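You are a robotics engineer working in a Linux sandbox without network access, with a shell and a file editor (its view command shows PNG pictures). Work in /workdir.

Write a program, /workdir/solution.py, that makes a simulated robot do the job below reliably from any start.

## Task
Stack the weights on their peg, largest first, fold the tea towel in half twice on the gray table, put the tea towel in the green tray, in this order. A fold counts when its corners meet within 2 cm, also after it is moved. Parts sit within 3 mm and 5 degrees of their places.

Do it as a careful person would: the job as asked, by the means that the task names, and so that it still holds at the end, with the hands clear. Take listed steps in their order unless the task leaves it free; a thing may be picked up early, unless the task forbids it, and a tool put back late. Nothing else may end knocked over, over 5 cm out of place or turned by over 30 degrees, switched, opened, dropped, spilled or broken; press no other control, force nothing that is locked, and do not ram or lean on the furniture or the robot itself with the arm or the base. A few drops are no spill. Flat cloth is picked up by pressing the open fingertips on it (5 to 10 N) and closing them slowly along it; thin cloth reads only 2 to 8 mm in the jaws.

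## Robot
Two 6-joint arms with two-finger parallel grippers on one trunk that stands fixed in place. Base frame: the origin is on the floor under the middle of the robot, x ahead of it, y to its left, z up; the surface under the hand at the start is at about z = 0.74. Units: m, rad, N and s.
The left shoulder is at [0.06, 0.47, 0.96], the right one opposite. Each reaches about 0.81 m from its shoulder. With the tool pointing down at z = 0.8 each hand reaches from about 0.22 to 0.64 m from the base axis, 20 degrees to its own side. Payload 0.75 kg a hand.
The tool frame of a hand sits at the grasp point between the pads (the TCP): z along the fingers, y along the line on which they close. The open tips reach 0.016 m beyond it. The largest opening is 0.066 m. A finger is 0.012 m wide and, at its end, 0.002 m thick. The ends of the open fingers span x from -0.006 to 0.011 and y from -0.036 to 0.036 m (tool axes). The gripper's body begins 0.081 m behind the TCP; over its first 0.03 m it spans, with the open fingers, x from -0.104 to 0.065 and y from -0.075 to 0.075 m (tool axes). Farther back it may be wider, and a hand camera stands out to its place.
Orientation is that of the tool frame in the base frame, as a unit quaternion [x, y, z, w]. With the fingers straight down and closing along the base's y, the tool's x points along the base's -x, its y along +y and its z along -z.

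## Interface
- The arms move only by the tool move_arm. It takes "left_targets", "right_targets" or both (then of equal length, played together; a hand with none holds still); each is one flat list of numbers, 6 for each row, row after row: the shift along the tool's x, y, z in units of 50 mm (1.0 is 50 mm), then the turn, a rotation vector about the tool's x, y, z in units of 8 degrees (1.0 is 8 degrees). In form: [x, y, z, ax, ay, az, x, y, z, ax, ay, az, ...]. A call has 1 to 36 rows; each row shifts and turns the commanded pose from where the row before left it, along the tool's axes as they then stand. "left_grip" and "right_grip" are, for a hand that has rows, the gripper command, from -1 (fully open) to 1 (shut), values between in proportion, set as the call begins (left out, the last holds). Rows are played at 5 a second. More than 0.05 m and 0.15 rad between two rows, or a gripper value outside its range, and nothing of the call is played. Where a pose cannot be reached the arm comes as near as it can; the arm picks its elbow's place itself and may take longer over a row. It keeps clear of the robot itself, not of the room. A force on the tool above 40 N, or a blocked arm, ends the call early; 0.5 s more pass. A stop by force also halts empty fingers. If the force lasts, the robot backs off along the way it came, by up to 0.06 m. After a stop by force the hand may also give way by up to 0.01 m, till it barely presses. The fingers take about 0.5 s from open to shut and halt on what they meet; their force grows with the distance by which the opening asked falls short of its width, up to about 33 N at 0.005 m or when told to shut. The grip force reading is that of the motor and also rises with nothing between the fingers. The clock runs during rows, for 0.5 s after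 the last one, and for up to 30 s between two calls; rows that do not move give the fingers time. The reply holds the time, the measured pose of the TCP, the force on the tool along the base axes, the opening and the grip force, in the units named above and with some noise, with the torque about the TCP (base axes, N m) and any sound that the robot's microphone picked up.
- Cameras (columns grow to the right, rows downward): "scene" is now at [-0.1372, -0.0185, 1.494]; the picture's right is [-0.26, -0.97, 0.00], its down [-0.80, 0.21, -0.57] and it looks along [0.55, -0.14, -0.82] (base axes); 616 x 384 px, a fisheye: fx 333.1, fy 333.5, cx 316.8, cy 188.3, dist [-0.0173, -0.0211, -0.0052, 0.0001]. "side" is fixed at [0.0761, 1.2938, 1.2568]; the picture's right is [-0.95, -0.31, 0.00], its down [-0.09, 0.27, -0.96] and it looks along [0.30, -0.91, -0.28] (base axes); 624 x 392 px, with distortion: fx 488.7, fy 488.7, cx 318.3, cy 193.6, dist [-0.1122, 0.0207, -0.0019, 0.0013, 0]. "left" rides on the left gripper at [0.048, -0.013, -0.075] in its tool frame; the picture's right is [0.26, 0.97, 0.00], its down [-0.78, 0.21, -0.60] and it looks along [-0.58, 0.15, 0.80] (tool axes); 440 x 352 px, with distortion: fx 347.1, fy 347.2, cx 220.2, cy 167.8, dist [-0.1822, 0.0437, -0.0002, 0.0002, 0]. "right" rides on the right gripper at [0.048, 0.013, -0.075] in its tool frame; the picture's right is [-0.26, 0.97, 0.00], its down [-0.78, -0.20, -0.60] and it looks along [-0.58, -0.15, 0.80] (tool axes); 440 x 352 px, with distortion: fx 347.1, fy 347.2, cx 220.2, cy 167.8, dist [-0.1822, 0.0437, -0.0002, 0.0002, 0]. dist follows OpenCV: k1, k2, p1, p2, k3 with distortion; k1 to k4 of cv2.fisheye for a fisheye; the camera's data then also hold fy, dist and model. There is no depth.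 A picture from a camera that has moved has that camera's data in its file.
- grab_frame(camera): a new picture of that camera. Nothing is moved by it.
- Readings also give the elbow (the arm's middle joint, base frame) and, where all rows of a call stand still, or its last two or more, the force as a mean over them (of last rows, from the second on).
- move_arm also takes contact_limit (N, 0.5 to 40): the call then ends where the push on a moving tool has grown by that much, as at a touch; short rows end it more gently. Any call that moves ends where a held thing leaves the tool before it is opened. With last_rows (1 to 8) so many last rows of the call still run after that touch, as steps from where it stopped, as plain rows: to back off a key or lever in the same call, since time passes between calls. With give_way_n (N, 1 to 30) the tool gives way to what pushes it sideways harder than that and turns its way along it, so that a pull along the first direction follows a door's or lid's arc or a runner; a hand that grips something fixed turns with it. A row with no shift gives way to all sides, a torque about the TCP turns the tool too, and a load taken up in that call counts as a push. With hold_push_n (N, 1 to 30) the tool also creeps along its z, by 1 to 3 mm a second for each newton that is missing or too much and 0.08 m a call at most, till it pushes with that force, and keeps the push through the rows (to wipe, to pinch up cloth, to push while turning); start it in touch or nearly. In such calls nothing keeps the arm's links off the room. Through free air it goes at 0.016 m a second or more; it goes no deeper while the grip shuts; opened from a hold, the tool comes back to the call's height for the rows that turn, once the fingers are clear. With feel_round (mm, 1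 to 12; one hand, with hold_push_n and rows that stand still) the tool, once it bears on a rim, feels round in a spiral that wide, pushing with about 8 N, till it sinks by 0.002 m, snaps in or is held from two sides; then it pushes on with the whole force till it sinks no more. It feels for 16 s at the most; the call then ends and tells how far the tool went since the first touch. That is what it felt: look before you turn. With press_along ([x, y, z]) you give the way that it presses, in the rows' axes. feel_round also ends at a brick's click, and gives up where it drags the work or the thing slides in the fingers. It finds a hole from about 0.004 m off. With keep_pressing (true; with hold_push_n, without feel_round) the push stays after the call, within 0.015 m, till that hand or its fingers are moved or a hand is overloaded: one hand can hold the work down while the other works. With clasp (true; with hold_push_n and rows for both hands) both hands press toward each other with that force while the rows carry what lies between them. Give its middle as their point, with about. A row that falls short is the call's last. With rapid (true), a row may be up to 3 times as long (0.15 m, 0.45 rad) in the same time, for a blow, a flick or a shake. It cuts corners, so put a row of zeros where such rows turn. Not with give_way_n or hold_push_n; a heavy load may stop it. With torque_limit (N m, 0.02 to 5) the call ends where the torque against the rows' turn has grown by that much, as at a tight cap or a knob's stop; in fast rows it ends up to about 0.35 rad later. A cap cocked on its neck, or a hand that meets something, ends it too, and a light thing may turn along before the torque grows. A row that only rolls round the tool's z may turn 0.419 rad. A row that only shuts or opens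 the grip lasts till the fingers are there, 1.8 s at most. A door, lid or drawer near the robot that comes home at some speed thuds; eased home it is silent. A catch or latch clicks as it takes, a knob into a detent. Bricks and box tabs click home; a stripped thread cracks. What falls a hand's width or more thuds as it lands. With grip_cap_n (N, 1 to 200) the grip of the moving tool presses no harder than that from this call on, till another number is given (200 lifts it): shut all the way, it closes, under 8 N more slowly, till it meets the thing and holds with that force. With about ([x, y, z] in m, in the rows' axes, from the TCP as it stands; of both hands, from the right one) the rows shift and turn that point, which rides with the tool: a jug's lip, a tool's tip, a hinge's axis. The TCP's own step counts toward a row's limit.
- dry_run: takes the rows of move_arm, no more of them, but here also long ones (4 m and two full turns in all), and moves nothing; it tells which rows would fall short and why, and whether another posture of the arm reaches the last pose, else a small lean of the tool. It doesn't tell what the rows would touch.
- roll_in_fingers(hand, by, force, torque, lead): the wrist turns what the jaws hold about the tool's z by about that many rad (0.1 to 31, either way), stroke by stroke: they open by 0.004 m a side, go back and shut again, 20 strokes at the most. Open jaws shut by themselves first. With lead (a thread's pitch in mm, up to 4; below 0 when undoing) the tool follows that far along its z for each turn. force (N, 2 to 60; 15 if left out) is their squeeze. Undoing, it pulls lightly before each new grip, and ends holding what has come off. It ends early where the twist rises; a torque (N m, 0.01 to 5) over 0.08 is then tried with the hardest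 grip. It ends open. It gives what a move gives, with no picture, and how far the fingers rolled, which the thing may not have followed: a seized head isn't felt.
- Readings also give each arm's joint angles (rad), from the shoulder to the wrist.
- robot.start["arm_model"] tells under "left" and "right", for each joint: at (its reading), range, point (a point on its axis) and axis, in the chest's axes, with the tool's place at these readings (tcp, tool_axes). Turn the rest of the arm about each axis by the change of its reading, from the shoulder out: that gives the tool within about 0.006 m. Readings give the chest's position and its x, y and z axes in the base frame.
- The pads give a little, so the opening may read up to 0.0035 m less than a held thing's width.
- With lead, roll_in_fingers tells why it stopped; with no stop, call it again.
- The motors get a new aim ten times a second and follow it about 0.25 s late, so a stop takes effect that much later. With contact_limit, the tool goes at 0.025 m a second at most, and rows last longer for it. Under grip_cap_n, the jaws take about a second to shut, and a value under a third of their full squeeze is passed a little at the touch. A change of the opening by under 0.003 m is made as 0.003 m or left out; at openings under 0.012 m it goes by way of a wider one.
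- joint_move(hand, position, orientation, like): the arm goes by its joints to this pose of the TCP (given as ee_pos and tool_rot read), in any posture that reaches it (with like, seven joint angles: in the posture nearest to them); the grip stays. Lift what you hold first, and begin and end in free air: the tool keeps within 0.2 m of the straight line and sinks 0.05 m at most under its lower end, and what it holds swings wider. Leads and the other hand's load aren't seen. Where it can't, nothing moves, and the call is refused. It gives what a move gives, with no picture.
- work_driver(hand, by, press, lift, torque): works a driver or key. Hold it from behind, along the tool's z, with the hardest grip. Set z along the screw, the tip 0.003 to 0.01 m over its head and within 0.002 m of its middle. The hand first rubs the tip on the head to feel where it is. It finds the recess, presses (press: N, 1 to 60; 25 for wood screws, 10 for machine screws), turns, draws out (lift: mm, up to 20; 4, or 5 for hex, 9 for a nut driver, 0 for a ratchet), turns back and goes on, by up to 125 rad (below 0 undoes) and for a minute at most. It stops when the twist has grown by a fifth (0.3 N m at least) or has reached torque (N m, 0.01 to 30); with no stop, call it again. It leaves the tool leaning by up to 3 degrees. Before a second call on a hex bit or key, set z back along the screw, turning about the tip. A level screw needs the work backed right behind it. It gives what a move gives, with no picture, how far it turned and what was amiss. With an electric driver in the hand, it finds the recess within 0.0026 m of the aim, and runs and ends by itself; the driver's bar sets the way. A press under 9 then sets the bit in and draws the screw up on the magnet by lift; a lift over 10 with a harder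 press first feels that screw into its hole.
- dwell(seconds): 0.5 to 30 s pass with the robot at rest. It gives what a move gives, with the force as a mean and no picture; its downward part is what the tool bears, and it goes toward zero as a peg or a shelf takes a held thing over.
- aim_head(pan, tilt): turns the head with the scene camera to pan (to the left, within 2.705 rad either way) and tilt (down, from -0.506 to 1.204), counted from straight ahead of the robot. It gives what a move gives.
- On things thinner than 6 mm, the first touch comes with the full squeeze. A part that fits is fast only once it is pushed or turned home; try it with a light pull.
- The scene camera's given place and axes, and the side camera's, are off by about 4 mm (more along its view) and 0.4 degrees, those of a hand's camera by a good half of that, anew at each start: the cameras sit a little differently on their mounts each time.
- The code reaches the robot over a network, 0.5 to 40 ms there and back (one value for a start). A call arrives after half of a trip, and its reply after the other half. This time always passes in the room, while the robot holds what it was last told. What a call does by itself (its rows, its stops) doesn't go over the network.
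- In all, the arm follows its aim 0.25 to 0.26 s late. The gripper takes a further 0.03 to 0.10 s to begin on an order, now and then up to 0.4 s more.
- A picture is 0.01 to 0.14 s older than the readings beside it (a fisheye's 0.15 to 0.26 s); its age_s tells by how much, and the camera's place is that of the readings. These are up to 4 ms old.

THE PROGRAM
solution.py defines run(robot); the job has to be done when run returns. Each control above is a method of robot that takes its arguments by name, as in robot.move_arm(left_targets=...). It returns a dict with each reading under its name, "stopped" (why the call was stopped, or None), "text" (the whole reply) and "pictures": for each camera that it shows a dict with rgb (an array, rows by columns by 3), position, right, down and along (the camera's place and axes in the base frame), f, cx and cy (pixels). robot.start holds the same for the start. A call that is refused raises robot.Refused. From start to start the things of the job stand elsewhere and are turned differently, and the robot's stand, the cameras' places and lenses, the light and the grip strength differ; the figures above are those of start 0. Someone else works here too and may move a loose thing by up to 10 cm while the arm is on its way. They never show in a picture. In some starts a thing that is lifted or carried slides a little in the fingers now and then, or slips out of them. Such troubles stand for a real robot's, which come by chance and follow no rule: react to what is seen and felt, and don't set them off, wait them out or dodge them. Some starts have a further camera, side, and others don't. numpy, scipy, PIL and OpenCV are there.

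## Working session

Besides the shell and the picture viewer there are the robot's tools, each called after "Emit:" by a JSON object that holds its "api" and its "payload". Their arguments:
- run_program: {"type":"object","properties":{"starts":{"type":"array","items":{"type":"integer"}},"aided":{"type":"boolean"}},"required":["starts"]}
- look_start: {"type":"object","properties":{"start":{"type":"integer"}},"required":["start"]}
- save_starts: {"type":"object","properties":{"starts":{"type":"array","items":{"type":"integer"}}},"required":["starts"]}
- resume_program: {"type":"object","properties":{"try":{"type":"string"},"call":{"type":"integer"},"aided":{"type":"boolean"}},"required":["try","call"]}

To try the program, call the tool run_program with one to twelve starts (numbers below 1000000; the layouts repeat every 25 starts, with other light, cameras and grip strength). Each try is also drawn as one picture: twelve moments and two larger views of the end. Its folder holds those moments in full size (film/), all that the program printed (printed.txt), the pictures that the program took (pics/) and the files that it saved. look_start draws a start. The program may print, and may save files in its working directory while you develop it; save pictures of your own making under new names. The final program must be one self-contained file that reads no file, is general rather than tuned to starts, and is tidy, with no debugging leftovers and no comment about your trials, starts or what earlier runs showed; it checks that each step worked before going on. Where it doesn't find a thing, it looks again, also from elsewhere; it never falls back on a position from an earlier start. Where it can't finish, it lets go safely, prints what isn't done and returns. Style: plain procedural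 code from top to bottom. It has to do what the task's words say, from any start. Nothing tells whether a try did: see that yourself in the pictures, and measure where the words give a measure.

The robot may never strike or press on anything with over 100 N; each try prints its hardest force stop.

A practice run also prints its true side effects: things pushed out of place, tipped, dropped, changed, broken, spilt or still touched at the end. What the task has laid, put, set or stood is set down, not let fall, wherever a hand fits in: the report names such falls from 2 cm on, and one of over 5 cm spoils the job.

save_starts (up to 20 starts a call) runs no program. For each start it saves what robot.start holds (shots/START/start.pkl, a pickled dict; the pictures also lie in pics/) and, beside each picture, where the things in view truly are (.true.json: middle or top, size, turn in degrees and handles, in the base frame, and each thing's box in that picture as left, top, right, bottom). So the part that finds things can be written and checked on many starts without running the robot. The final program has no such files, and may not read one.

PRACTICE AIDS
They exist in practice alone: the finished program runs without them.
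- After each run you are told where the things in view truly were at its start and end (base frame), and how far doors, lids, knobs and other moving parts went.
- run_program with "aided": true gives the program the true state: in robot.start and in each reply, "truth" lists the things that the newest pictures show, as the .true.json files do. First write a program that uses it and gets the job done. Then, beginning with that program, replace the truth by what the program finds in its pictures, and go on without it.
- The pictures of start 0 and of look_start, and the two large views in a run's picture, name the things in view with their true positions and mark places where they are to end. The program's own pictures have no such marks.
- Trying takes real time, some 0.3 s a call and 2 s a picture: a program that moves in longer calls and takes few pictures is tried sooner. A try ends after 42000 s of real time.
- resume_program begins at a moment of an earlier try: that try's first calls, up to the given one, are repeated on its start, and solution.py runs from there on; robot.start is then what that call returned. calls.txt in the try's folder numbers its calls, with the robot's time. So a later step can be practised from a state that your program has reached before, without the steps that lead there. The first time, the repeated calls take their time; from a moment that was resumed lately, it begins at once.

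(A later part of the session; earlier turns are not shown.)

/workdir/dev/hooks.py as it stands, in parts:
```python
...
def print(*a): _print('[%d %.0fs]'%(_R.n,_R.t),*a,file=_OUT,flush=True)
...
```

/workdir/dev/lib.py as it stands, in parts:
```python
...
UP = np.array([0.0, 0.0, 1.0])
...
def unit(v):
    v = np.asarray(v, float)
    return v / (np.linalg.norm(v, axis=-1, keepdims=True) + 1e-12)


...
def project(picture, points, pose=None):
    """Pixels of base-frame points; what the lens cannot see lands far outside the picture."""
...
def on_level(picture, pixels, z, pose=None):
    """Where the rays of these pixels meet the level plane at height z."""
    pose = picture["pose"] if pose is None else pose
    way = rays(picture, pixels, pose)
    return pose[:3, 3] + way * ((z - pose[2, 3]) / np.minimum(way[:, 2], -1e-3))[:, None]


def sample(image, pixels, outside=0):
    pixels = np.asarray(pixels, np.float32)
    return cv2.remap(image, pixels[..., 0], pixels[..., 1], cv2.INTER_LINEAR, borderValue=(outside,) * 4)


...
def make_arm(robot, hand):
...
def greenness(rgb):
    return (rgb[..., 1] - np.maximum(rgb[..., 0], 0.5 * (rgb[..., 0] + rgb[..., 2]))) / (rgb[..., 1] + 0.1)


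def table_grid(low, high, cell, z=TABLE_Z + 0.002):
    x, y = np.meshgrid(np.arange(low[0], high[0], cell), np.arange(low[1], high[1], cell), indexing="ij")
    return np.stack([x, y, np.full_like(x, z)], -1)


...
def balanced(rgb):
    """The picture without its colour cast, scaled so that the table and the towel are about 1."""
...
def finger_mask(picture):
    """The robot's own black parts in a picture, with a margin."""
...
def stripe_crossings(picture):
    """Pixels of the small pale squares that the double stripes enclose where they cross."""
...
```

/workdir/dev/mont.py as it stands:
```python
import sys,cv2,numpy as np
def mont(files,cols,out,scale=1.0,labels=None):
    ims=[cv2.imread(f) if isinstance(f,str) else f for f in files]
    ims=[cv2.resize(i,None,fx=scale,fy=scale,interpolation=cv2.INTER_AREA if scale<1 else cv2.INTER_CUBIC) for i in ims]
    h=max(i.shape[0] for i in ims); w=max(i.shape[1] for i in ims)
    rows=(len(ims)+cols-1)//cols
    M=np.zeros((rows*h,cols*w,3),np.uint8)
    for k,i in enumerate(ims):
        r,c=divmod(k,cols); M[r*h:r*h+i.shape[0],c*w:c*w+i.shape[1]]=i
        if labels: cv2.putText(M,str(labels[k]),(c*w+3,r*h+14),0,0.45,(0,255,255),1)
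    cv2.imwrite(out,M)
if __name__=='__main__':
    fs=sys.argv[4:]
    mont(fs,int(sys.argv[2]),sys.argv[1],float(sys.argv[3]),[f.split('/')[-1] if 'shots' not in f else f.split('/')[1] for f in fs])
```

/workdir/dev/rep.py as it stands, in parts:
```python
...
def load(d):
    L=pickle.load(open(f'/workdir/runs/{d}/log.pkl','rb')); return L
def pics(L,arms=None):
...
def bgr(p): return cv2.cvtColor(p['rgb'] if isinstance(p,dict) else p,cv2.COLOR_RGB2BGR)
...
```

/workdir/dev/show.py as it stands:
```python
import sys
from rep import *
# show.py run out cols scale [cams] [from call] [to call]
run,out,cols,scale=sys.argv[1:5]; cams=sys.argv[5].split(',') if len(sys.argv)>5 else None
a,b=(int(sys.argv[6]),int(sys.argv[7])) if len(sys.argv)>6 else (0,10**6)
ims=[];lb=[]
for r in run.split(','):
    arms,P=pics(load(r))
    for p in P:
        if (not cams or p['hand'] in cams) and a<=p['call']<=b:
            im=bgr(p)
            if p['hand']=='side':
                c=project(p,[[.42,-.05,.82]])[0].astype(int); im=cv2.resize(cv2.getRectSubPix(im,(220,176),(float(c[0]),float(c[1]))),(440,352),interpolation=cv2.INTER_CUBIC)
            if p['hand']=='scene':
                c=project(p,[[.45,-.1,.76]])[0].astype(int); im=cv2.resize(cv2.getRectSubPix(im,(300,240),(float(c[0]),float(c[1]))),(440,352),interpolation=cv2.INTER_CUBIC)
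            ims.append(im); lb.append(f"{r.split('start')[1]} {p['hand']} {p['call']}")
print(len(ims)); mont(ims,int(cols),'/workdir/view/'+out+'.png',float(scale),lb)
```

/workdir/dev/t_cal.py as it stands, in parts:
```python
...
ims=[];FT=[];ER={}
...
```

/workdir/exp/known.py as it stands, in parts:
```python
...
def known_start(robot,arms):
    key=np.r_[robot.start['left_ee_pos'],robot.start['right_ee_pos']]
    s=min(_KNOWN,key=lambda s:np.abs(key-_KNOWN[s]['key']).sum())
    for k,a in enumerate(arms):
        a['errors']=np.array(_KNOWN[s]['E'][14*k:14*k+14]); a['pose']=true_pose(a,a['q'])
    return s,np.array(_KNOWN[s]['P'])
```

```bash
cd /workdir && for s in 2 10 24 9; do grep -E "fold1|shut|SPREAD|up |down" runs/016_start$s/out.txt | cut -c1-200 | head -12; echo; done; cd dev; python3 show.py 016_start2 a 5 0.9 left,right,side,scene 26 73
```

```text
[32 46s] fold1 ([[-4, 13, 0], [-4, 13, 1]], [[314, 84, 1], [310, -359, 2], [314, -372, 1], [318, 71, 1]], 0.756, 0.53) [30.1, 30.1]
[47 62s] shut  r [332.8  51.    3.3] t0.7,-33.0 w6.4 F[ 2.3  9.4 13.2] | l [449.   51.    2.8] t0.6,0.3 w6.1 F[-6.8  7.3 13.1] |
[51 62s] shut ([[-14, 2, 2], [-4, 14, 1]], [[318, 55, 7], [309, -350, 2], [313, -364, 1], [332, 53, 5]], 0.759, 0.51) [6.1, 6.4]
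[56 66s] up ([[-173, -23, 123], [-3, 14, 1]], [[316, 149, 241], [312, -111, 2], [315, -125, 1], [489, 172, 118]], 0.993, 0.34) [1.9, 1.9]
[62 72s] down l [447.7 -75.    5.7] t-35.7,-0.2 w1.9 F[-2.1  0.9  1.5] | r [330.9 -83.7  12.7] t0.3,-32.7 w1.9 F[0.9 0.4 1.4] |
[66 72s] down ([[-186, -111, -1], [-2, 14, 1]], [[314, -86, 16], [310, -113, 2], [312, -127, 1], [500, 25, 17]], 0.77, 0.29) [1.9, 1.9]
[73 80s] SPREAD 240.8 [[-191, -140, 0], [-198, -126, -14], [-196, -139, -15], [0, 0, 0]]
[85 92s] shut  r [430.9 -74.4   3. ] t-0.9,0.7 w0.0 F[-4.5 -8.1  9.3] |
[89 92s] shut ([[-194, -133, -1], [-1, 13, 1]], [[312, -144, 15], [306, -130, 2], [307, -143, 1], [506, -11, 16]], 0.764, 0.29) [19.8, 0.0]
[94 97s] up ([[-195, -133, 1], [-1, 13, 1]], [[312, -144, 16], [306, -130, 2], [307, -143, 1], [507, -11, 15]], 0.764, 0.29) [19.8, 0.0]
[106 107s] SPREAD 240.0 [[-195, -133, 1], [-201, -119, -13], [-200, -132, -14], [0, 0, 0]]

[30 41s] fold1 ([[-18, 8, 0], [-4, 7, 1]], [[322, 86, 1], [314, -357, 2], [318, -364, 1], [340, 78, 1]], 0.757, 0.52) [29.9, 30.1]
[45 57s] shut  r [347.5  52.6   4.3] t0.4,-33.3 w2.2 F[ 3.   8.5 13.7] | l [463.2  50.8   1.7] t0.6,0.3 w5.4 F[-8.   8.5 11.2] |
[49 57s] shut ([[-20, -11, 3], [-7, 10, 1]], [[327, 67, 4], [313, -346, 2], [320, -356, 1], [347, 78, 1]], 0.759, 0.5) [5.4, 2.2]
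[54 61s] up ([[-163, -49, 140], [-6, 10, 1]], [[320, 154, 241], [314, -113, 2], [320, -123, 1], [483, 203, 101]], 0.994, 0.34) [1.6, 2.0]
[60 67s] down l [455.9 -76.3   9.9] t-41.2,-0.4 w1.6 F[ 0.  -1.1  2.5] | r [336.4 -84.7  11.4] t0.3,-32.7 w2.2 F[1.1 1.8 1.2] |
[64 67s] down ([[-230, -109, 9], [-3, 7, 1]], [[313, -77, 10], [318, -117, 2], [321, -124, 1], [543, 32, 1]], 0.771, 0.31) [1.6, 2.2]
[71 75s] SPREAD 279.1 [[-246, -123, 20], [-244, -132, 1], [-242, -139, 0], [0, 0, 0]]
[85 89s] shut  r [438.7 -82.3   4.5] t-0.8,0.2 w5.2 F[-4.4 -7.8 12.4] |
[89 89s] shut ([[-220, -143, 14], [-2, 6, 1]], [[324, -142, 15], [310, -140, 2], [312, -146, 1], [544, 1, 1]], 0.769, 0.3) [19.6, 5.2]
[94 94s] up ([[-181, -116, 21], [3, 2, 2]], [[517, -284, 24], [353, -122, 3], [350, -124, 1], [698, -168, 3]], 0.81, 0.35) [19.6, 1.3]
[106 103s] SPREAD 358.8 [[-154, 31, 0], [-177, 306, 3], [-179, 311, -2], [0, 0, 0]]

[30 43s] fold1 ([[-2, 13, 0], [-2, 14, 1]], [[313, 83, 1], [308, -359, 2], [310, -373, 1], [315, 70, 1]], 0.755, 0.53) [29.7, 30.5]
[44 58s] shut  r [330.2  48.4   3.7] t0.3,-33.0 w5.0 F[ 2.3  8.2 12.6] | l [447.2  49.8   2.7] t0.9,0.5 w1.8 F[-6.2  7.7 13.6] |
[48 58s] shut ([[-11, -1, 2], [-2, 13, 1]], [[319, 53, 5], [311, -353, 2], [313, -366, 1], [330, 54, 3]], 0.758, 0.51) [1.8, 5.0]
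[53 61s] up ([[-137, -53, 143], [0, 13, 1]], [[318, 76, 243], [307, -188, 2], [307, -201, 1], [455, 129, 100]], 0.995, 0.34) [1.5, 2.2]
[59 68s] down l [ 431.7 -126.6    9.6] t-47.8,-0.8 w1.5 F[ 1.5 -0.7  8.5] | r [ 321.  -160.7    9. ] t0.4,-32.0 w2.2 F[1.  0.2 1.7] |
[63 68s] down ([[-183, -152, -5], [0, 13, 1]], [[307, -159, 10], [307, -188, 2], [307, -201, 1], [490, -7, 15]], 0.771, 0.3) [1.5, 2.2]
[70 76s] SPREAD 268.0 [[-170, -189, 2], [-173, -193, -12], [-171, -206, -13], [0, 0, 0]]
[82 89s] shut  r [ 409.7 -137.9    1.3] t-1.2,0.8 w3.2 F[-3.1 -5.4  9. ] |
[86 89s] shut ([[-166, -175, 2], [-2, 13, 1]], [[310, -204, 16], [295, -210, 2], [297, -223, 1], [476, -29, 14]], 0.775, 0.29) [19.5, 3.2]
[91 94s] up ([[-125, -119, 8], [7, 12, 1]], [[452, -398, 28], [324, -204, 2], [317, -216, 1], [577, -279, 20]], 0.83, 0.33) [19.5, 2.0]
[103 103s] SPREAD 326.1 [[-158, -63, 0], [-151, 245, 4], [-155, 263, -5], [0, 0, 0]]

[31 41s] fold1 ([[-3, 15, 0], [-7, 12, 1]], [[317, 83, 1], [311, -360, 2], [318, -372, 1], [320, 68, 1]], 0.787, 0.52) [30.4, 30.0]
[46 57s] shut  r [334.3  51.2   6.3] t1.4,-32.7 w2.2 F[ 1.1  8.  11. ] | l [452.1  49.6   1.2] t1.1,0.5 w4.6 F[-4.2  8.1 14.9] |
[50 57s] shut ([[-3, -16, 0], [-10, 14, 1]], [[318, 56, 1], [305, -348, 2], [315, -362, 1], [321, 72, 1]], 0.79, 0.5) [4.6, 2.2]
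[55 61s] up ([[-190, 26, 135], [-9, 16, 1]], [[317, 157, 238], [306, -101, 2], [315, -117, 1], [507, 131, 103]], 0.997, 0.34) [1.6, 2.2]
[61 67s] down l [442.2 -67.4   7. ] t-31.0,0.5 w1.6 F[-0.5 -0.3  1.6] | r [324.9 -73.9  12.1] t-0.0,-32.7 w2.0 F[-0.2  1.7  1.5] |
[65 67s] down ([[-200, -135, -16], [-13, 16, 0]], [[310, -69, 3], [305, -103, 1], [318, -119, 1], [510, 66, 19]], 0.784, 0.29) [1.6, 2.0]
[72 74s] SPREAD 269.1 [[-195, -166, 4], [-199, -178, -13], [-186, -194, -13], [0, 0, 0]]
[81 83s] SPREAD 265.4 [[-197, -162, 7], [-201, -173, -10], [-186, -189, -10], [0, 0, 0]]
[94 96s] shut  r [438.6 -78.3   3.5] t0.4,-9.0 w0.0 F[ 8.4 11.5 12.4] |
[98 96s] shut ([[-197, -162, 7], [-15, 16, 0]], [[312, -295, 18], [308, -306, 1], [323, -322, 1], [509, -133, 11]], 0.783, 0.28) [19.6, 0.0]
[103 100s] up ([[-197, -162, 7], [-15, 16, 0]], [[312, -295, 18], [308, -306, 1], [323, -322, 1], [509, -133, 11]], 0.783, 0.28) [19.6, 0.0]
[116 114s] SPREAD 265.4 [[-197, -162, 7], [-201, -173, -10], [-186, -189, -10], [0, 0, 0]]

29
```

View /workdir/view/a.png

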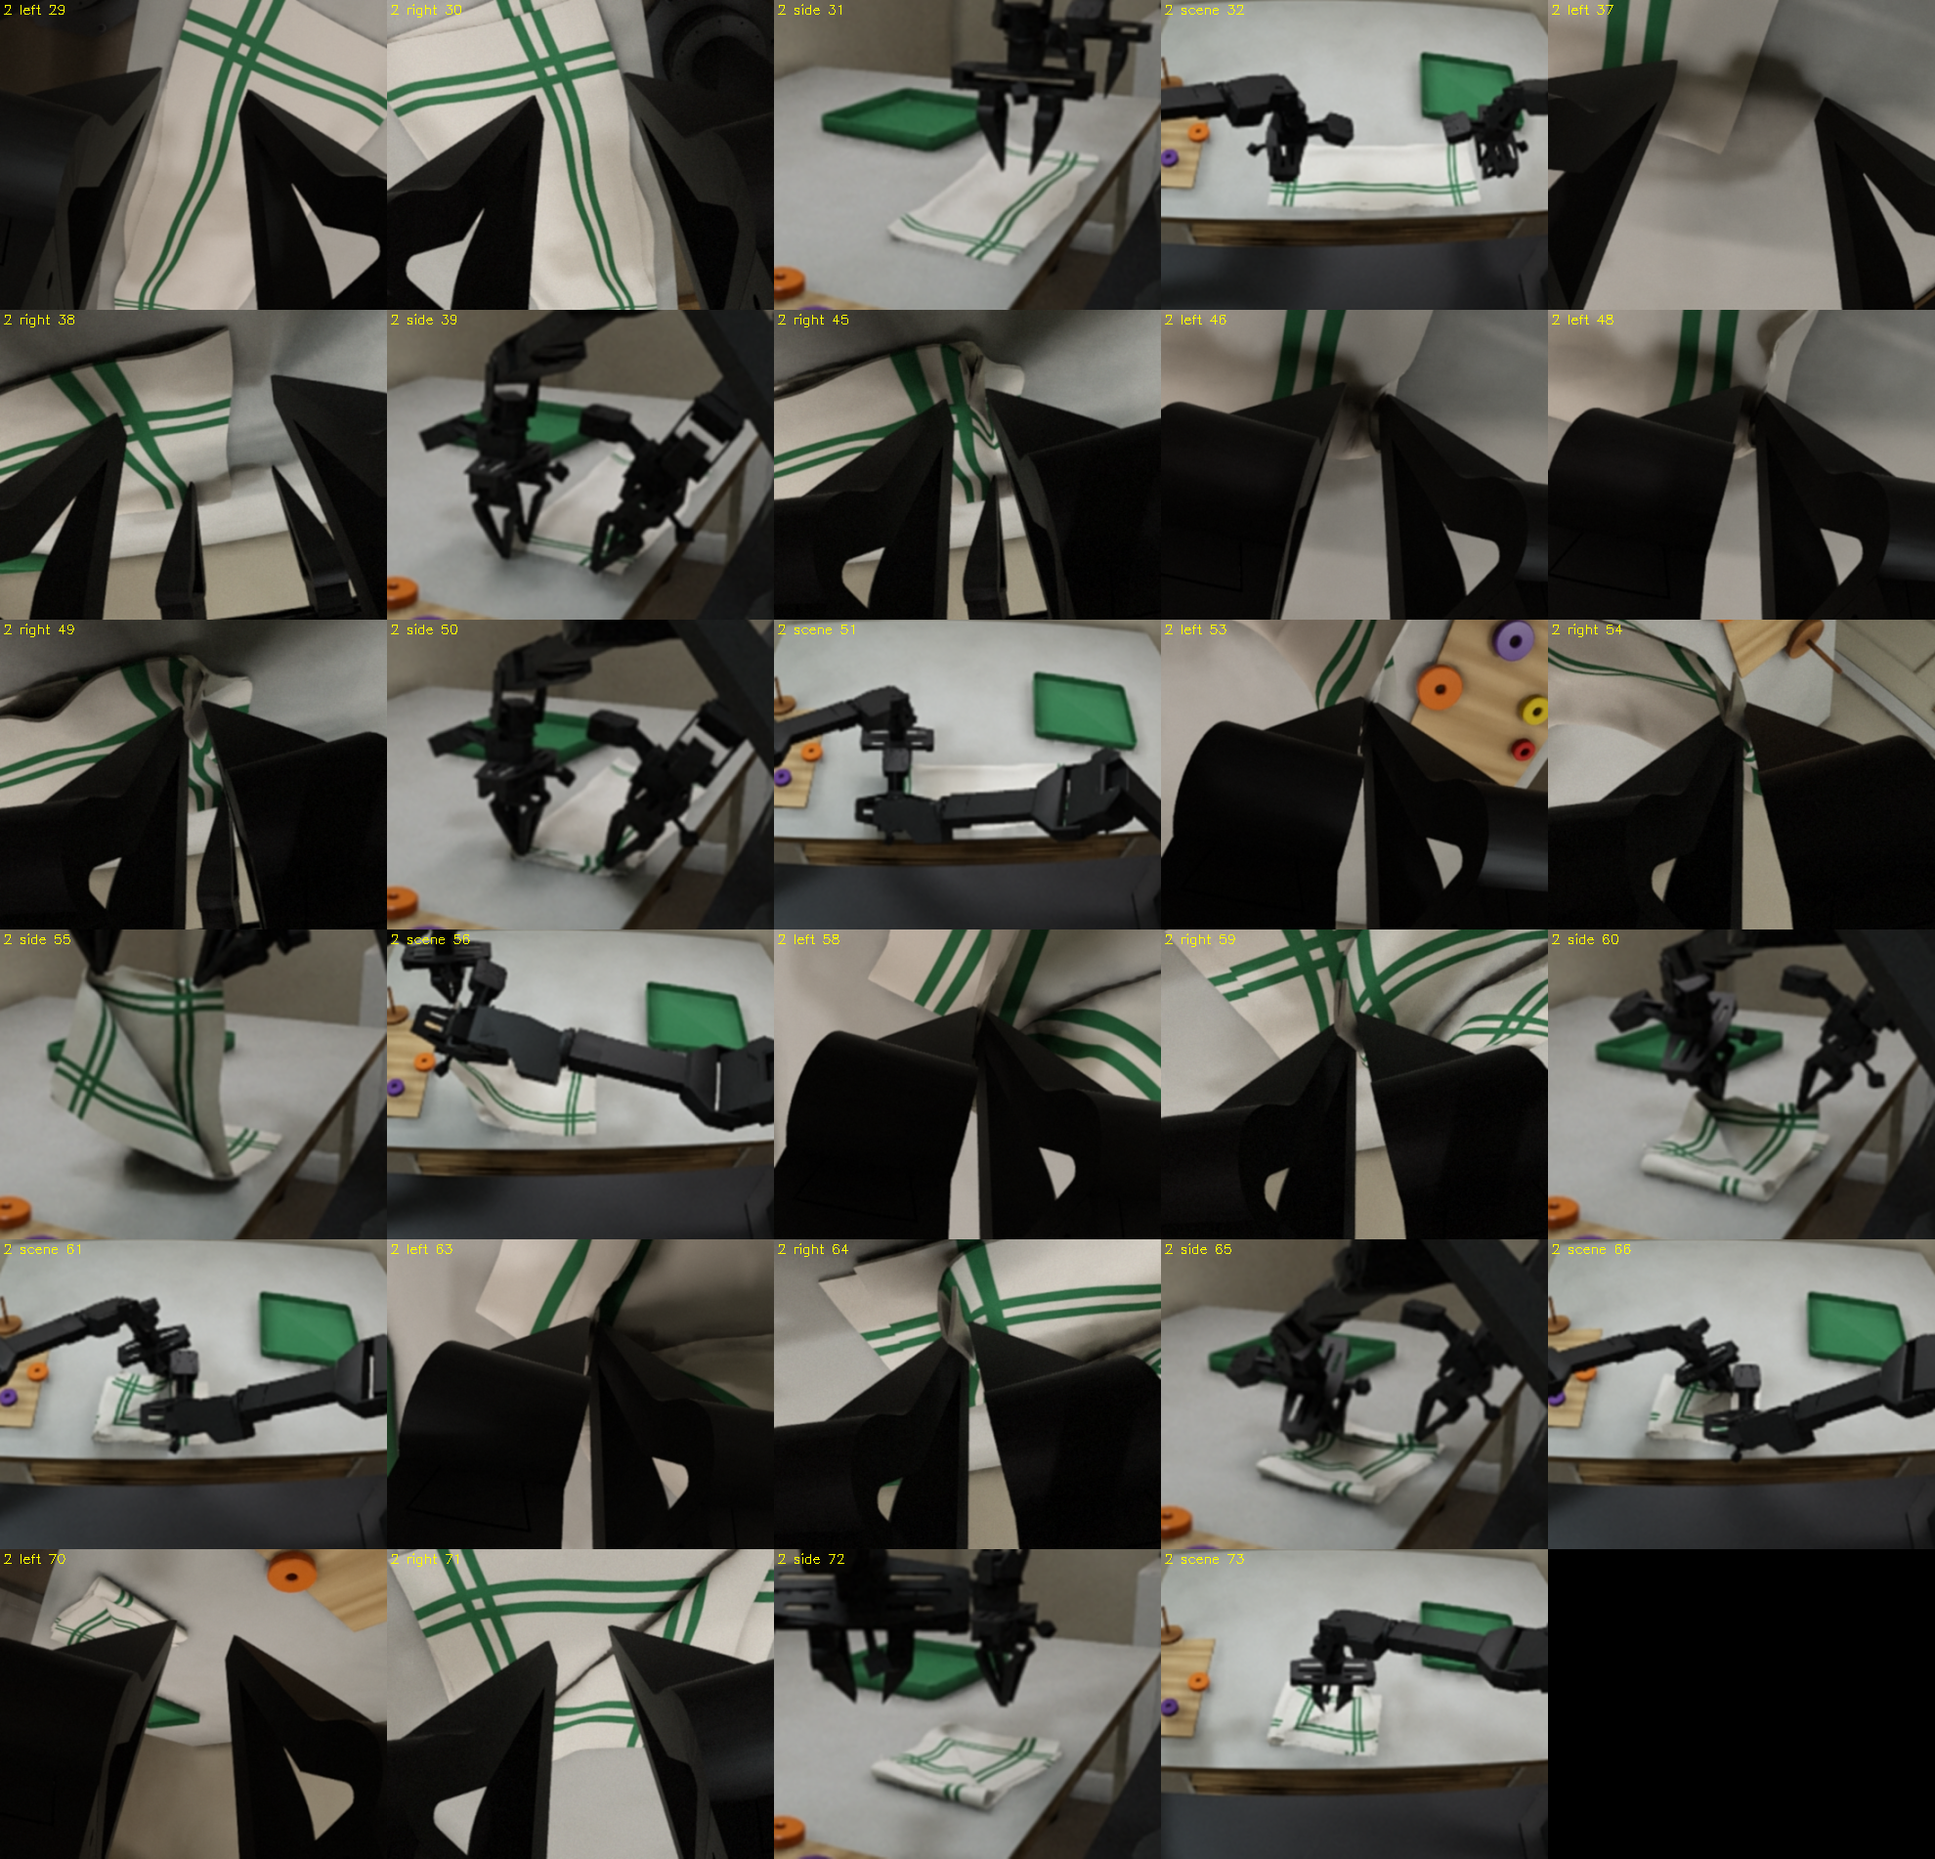

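```bash
cd /workdir
cat dev/t_cal.py; cat > dev/t_towel.py <<'E'
from rep import *
exec(open('/workdir/exp/known.py').read())
out={};ims=[]
for s in _KNOWN:
    L=load(f'007_start{s}'); rob=types.SimpleNamespace(start=L[0][2]); arms=[make_arm(rob,h) for h in('left','right')]
    known_start(rob,arms); _,P=pics(L,arms); P=P[1:23]
    C=np.array(P[0]['T']['tea towel']['own_corners'])
    X=[[] for _ in range(4)]
    g=table_grid(C.mean(0)-[.18,.25,0],C.mean(0)+[.18,.25,0],.001); V=[]
    for p in P:
        free=~finger_mask(p); b=balanced(p['rgb']); gr=np.clip((greenness(b)-.04)/.27,0,1); p['stripes']=np.dstack([gr*free,free]).astype(np.float32)
        for px in stripe_crossings(p):
            w=on_level(p,px,.7413)[0]; k=np.argmin(np.linalg.norm(C-w,axis=1)); X[k].append(w)
        v=sample(np.dstack([b,free]).astype(np.float32),project(p,g)); v[v[...,3]<.99]=np.nan; V.append(v[...,:3])
    X=np.array([np.median(x,0) for x in X]); out[s]=X.round(4).tolist()
    a=unit(C[0]+C[3]-C[1]-C[2]); b=np.cross(a,UP)
    d=X.mean(0)-C.mean(0)
    print(s,'gauge',(d*1000)[:2].round(1),'rel',((X-d-C)@np.c_[b,a]*1000).round(1).tolist())
    if s in(0,9,13,24):
        import warnings; warnings.simplefilter('ignore')
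        im=np.nan_to_num(np.nanmedian(V,0)); ims.append(bgr(np.clip((im[::-1,::-1]-.3)*300,0,255).astype(np.uint8))[:360,:500].copy())
mont(ims,2,'/workdir/view/a.png',1.5,['']*4); pickle.dump(out,open('cross007.pkl','wb'))
E
cd dev; python3 t_towel.py
```

```text
import sys,time; sys.path.insert(0,'dev')
from rep import *
ims=[];FT=[];ER={}
for s in (0,2,5,7,8,9,10,13,15,24):
    L=load(f'007_start{s}'); arms,P=pics(L); P=P[:23]
    C=np.array(P[0]['T']['tea towel']['corners']); lo,hi=C.min(0)-.02,C.max(0)+.02
    t=time.time(); mis=fit_errors(arms,P,find_flat_towel(P[0])); print(s,round(time.time()-t),'misfit',mis[0].round(2),mis[1:].max().round(2),'scene',(gap(P[0]['pose'],reported_pose(P[0]))*1000).round(0),'tray',((find_tray(P[0])['middle']-P[0]['T']['linen tray']['top'])*1000).round(1)[:2],'towel',((find_flat_towel(P[0])['middle']-C.mean(0))*1000).round(1)[:2])
    E=np.concatenate([a['errors'] for a in arms]); ER[s]=(E,P[0]['pose'])
    for a in arms:
        e=a['errors']
        G=np.array([gap(p['pose'],expected_pose(p,arms,E)) for p in P if p['hand']==a['hand']])
        D=np.array([(true_pose(a,p['q'])-forward(a,p['q'])[0])[:3,3] for p in P if p['hand']==a['hand']])
        print('  ',np.degrees(e[:6]).round(1),(e[6:9]*1e3).round(1),np.degrees(e[9:]).round(2),'rms %.2f %.2f'%(G[:,:3].std()*1e3,np.degrees(G[:,3:].std())),(D.mean(0)*1e3).round(1)); FT.append(e[6:9])
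print(np.mean(FT,0),np.std(FT,0),np.mean(FT[::2],0))
pickle.dump(ER,open('dev/cal007.pkl','wb'))
0 gauge [ 2.  -2.7] rel [[40.7, -42.8], [38.9, 42.2], [-40.4, 43.4], [-39.2, -42.8]]
2 gauge [-1.6 -0.7] rel [[41.1, -43.7], [38.0, 43.6], [-40.2, 43.2], [-38.9, -43.1]]
5 gauge [ 9.6 -3.9] rel [[40.6, -43.2], [38.7, 42.6], [-40.7, 43.0], [-38.6, -42.4]]
7 gauge [ 1.4 -0. ] rel [[39.2, -46.1], [40.6, 43.5], [-39.1, 45.8], [-40.8, -43.2]]
8 gauge [ 1.9 -0.3] rel [[42.2, -42.3], [37.4, 43.5], [-42.5, 42.2], [-37.1, -43.5]]
9 gauge [-0.2 -3.9] rel [[37.0, -45.9], [42.2, 41.3], [-36.2, 45.3], [-43.0, -40.7]]
10 gauge [-6.4 -0.5] rel [[39.5, -45.0], [39.8, 42.5], [-39.1, 44.2], [-40.1, -41.7]]
13 gauge [ 0.  -1.5] rel [[40.8, -43.7], [37.6, 43.2], [-40.3, 43.6], [-38.0, -43.1]]
15 gauge [ 0.3 -2.9] rel [[40.4, -44.3], [38.9, 43.5], [-40.1, 43.8], [-39.2, -43.1]]
24 gauge [-0.8 -2.1] rel [[39.8, -43.9], [40.0, 42.2], [-40.6, 44.2], [-39.2, -42.5]]
```

View /workdir/view/a.png

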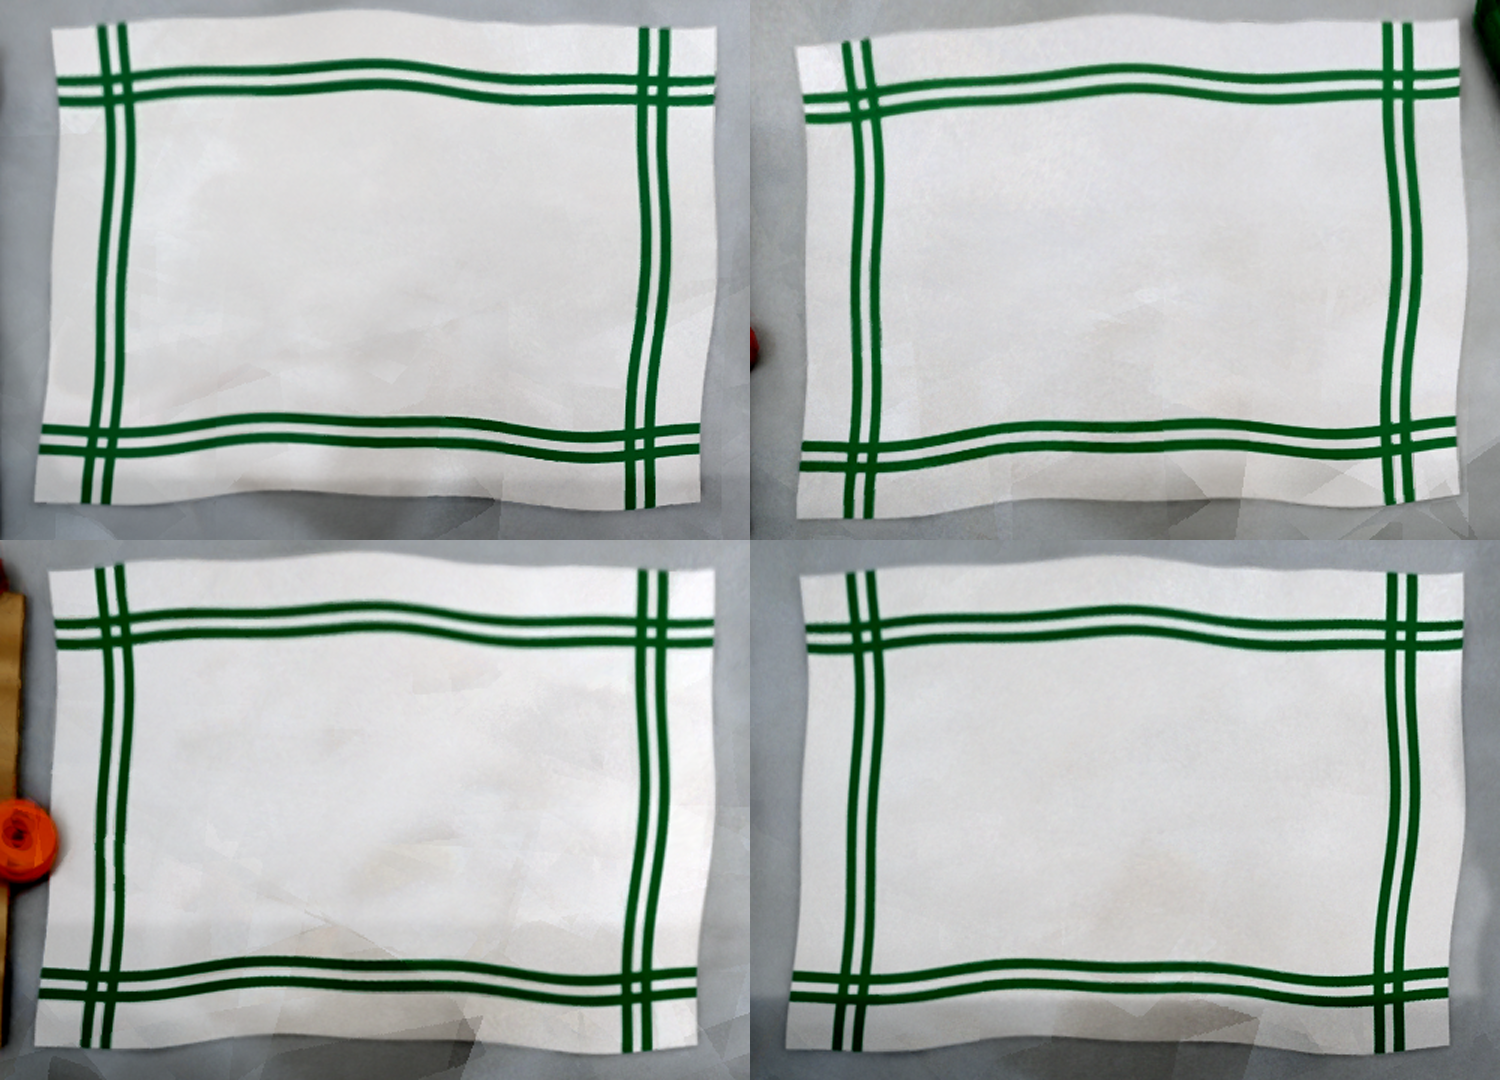

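```bash
cd /workdir && for r in 011 012 013 016; do for d in runs/${r}_*; do echo -n "$(basename $d) "; grep -E "fold1|fold 1" $d/out.txt | head -1 | cut -c1-60; done; done; cat exp/cloth6.py; grep -E "shut|press" runs/013_start{0,2}/out.txt | cut -c1-220
```

```text
011_start0 011_start10 011_start2 [25 29s] fold1 ([[-3, 14, 0], [-4, 12, 1]], [[340, 214, 1], 
011_start24 [25 28s] fold1 ([[-1, 12, 0], [-2, 13, 1]], [[339, 112, 1], 
011_start7 [25 28s] fold1 ([[-27, 13, 0], [-6, 13, 1]], [[349, 328, 1],
011_start9 [25 23s] fold1 ([[-1, 8, 0], [-27, 64, 0]], [[349, 213, 1], 
012_start0 [17 27s] fold1 ([[-3, 12, 0], [-1, 14, 1]], [[338, 216, 1], 
012_start10 [17 28s] fold1 ([[-1, 11, 0], [-4, 12, 1]], [[356, 232, 1], 
012_start2 [17 29s] fold1 ([[-3, 27, 0], [-20, 24, 0]], [[341, 216, 1],
012_start24 [17 27s] fold1 ([[-2, 12, 0], [-2, 13, 1]], [[341, 112, 1], 
012_start7 [17 27s] fold1 ([[-3, 13, 0], [-4, 14, 1]], [[342, 330, 1], 
012_start9 [17 27s] fold1 ([[-2, 13, 0], [-7, 14, 1]], [[348, 224, 1], 
013_start0 [19 33s] fold1 ([[-4, 13, 0], [-6, 13, 1]], [[270, 201, 1], 
013_start10 [13 28s] fold1 ([[-11, 10, 0], [-4, 10, 1]], [[279, 210, 1],
013_start13 [13 28s] fold1 ([[-34, 7, 0], [-8, 11, 1]], [[178, 166, 1], 
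013_start2 [19 34s] fold1 ([[-1, 19, 0], [-26, 18, 0]], [[319, 201, 1],
013_start24 [19 34s] fold1 ([[-2, 13, 4], [-1, 13, 1]], [[269, 161, 5], 
013_start5 [13 29s] fold1 ([[-4, 5, 1], [32, 4, 2]], [[307, 199, 2], [3
013_start7 [13 28s] fold1 ([[-2, 14, 0], [-4, 14, 1]], [[274, 203, 1], 
013_start9 [19 29s] fold1 ([[0, 13, 0], [-1, 12, 1]], [[277, 204, 1], [
016_start0 [32 42s] fold1 ([[-32, 17, 0], [-40, 9, 0]], [[310, 82, 1], 
016_start10 [30 41s] fold1 ([[-18, 8, 0], [-4, 7, 1]], [[322, 86, 1], [3
016_start13 [33 45s] fold1 ([[-3, 14, 0], [-3, 14, 1]], [[311, 82, 1], [
016_start2 [32 46s] fold1 ([[-4, 13, 0], [-4, 13, 1]], [[314, 84, 1], [
016_start24 [30 43s] fold1 ([[-2, 13, 0], [-2, 14, 1]], [[313, 83, 1], [
016_start5 [32 45s] fold1 ([[30, 25, 0], [11, 23, 2]], [[325, 84, 1], [
016_start7 [30 44s] fold1 ([[-41, 46, 0], [-7, 13, -2]], [[315, 79, 1],
016_start9 [31 41s] fold1 ([[-3, 15, 0], [-7, 12, 1]], [[317, 83, 1], [
def run(robot):
    arms=[make_arm(robot,h) for h in('left','right')]
    s,SP=known_start(robot,arms)
    robot.aim_head(pan=0.0,tilt=0.88)
    cy=corners(robot)[:,1].mean(); cy=min(-.03,cy+.05)
    fold1(robot,arms,slow=s in(0,9,2,24),cy=cy)
    C=corners(robot); cy=C[:,1].mean(); xn=C[:,0].mean(); xf=xn+.152; X=np.array([1.,0,0])
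    if s in(0,10,9,13):
        w,push={0:(.046,7),10:(.056,11),9:(.066,11),13:(.066,7)}[s]
        H=[hold(arms[0],[xn+.022,cy,0],attitude(0,.6),w),hold(arms[1],[xf-.022,cy,0],attitude(0,.0),w)]
    else:
        w,push=.044,11; ln={2:(.55,.55),7:(.55,.55),24:(.7,.4),5:(.7,.4)}[s]
        H=[hold(arms[0],[xn+.009,cy,0],attitude(-np.pi/2,ln[0]),w+.002,X),hold(arms[1],[xf-.009,cy,0],attitude(np.pi/2,ln[1]),w+.002,-X)]
    travel(robot,[(h['a'],[tips(h['p']+[0,sd*.13,.06],h['R']),tips(h['p']+[0,0,.04],h['R'])]) for h,sd in zip(H,(1,-1))],widths=[h['w'] for h in H])
    touch(robot,H,push); shots(robot,arms); stepwise(robot,H); look(robot,arms,'shut')
    mvh(robot,H,[UP*.07],speed=.08); look(robot,arms,'half')
    if min(a['width'] for a in arms)<.001: return
    d=(H[1]['p'][0]-H[0]['p'][0])/2+.002; m=(H[0]['p']+H[1]['p'])/2
    def pair(c,ang,part):
        out=[]
        for h,sd in zip(H,(-1,1)):
            u=heading(-ang)*sd
            if s in(0,10,9,13): R=attitude(-ang,.55 if sd<0 else -.2*part)
            else: R=between(frame(m,turn(-ang*UP)@h['R']),frame(m,attitude(sd*np.pi/2-ang,.5,bearing(-u))),part)[:3,:3]
            out.append(tips(np.array(c)+u*d,R))
        return out
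    def run_(ws,**k):
        ps=[pair(*w) for w in ws]; print('over',[[round(overreach(a,p[i])*1000) for p in ps] for i,a in enumerate(arms)])
        return travel(robot,[(a,[p[i] for p in ps]) for i,a in enumerate(arms)],**k)
    A=np.pi/2
    run_([([.34,-.02,.15],0,.2),([.32,-.02,.245],0,.3)],speed=.1); look(robot,arms,'up')
    run_([([.32,-.02,.245],A*k/4,.3+.7*k/4) for k in(1,2,3,4)],speed=.1); look(robot,arms,'turned')
    x0=max(.29,xn)
    run_([([x0,-.02,.24],A,1),([x0,-.02,.22],A,1),([x0+.04,-.02,.19],A,1),([x0+.2,-.02,.035],A,1),([x0+.225,-.02,.012],A,1)],speed=.1); state('down',robot,arms); look(robot,arms,'down')
    set_jaws(robot,arms,.05,rows=1); travel(robot,[(a,[shifted(a['pose'],[0,sd*.03,.05]),shifted(a['pose'],[-.05,sd*.15,.12])]) for a,sd in zip(arms,(1,-1))],speed=.1); look(robot,arms,'fold2')
runs/013_start0/out.txt:[4 8s] press l [477.9 173.3   2.4] t-0.2,0.1 w44.0 F[ 3.8 -1.9 13. ] | r [ 480.  -200.4    2.7] t0.0,-0.0 w44.0 F[ 2.4  1.5 11.5] |
runs/013_start0/out.txt:[11 20s] shut  l [477.9 173.3   2.4] t0.0,0.1 w4.1 F[ 1.9 -0.5 12.8] | r [ 479.6 -200.5    2.7] t0.0,-0.0 w5.6 F[ 2.   0.5 13.6] |
runs/013_start0/out.txt:[22 41s] press l [288.2 -29.4   6.9] t-0.5,-32.8 w45.9 F[ 0.5  2.5 10.5] | r [403.6 -27.9   2.3] t-0.4,-0.3 w45.5 F[ 0.1 -0.2  7.7] |
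runs/013_start0/out.txt:[33 48s] shut  l [288.3 -30.8   7.4] t-0.6,-32.9 w1.9 F[ 0.1 -0.1  2.6] | r [402.9 -28.4   2.5] t-0.7,-0.1 w1.9 F[2.5 3.  2.6] |
runs/013_start0/out.txt:[37 48s] shut ([[-18, 0, 0], [-19, 22, 0]], [[256, 176, 1], [273, -229, 1], [292, -251, 1], [274, 176, 1]], 0.759, 0.48) [1.9, 1.9]
runs/013_start2/out.txt:[4 8s] press l [553.2 171.6   1.6] t-0.1,0.3 w43.8 F[ 2.8 -1.5 16.8] | r [ 554.3 -203.5    1.5] t0.2,0.2 w43.8 F[ 5.2  3.6 15.7] |
runs/013_start2/out.txt:[11 20s] shut  l [553.  172.1   1.5] t-0.6,0.3 w2.6 F[-4.   2.  14.3] | r [ 552.4 -203.7    1.5] t0.7,0.5 w3.8 F[-0.2 -0.6 14.4] |
runs/013_start2/out.txt:[22 40s] press l [332.8 -24.4   4. ] t0.3,-30.2 w45.8 F[ 1.4 -1.4 12.6] | r [465.9 -33.4   2.7] t-0.1,-30.2 w45.4 F[ 4.5  1.3 10.4] |
runs/013_start2/out.txt:[33 47s] shut  l [350.7 -23.6   4. ] t-0.2,-29.9 w6.4 F[-4.5  4.1 14.6] | r [446.7 -31.1   2.7] t0.3,-30.3 w4.5 F[ 5.6  3.3 14.1] |
runs/013_start2/out.txt:[37 47s] shut ([[1, 19, 0], [-29, 20, 0]], [[330, 194, 1], [320, -233, 1], [349, -253, 1], [329, 175, 1]], 0.764, 0.49) [6.4, 4.5]
```

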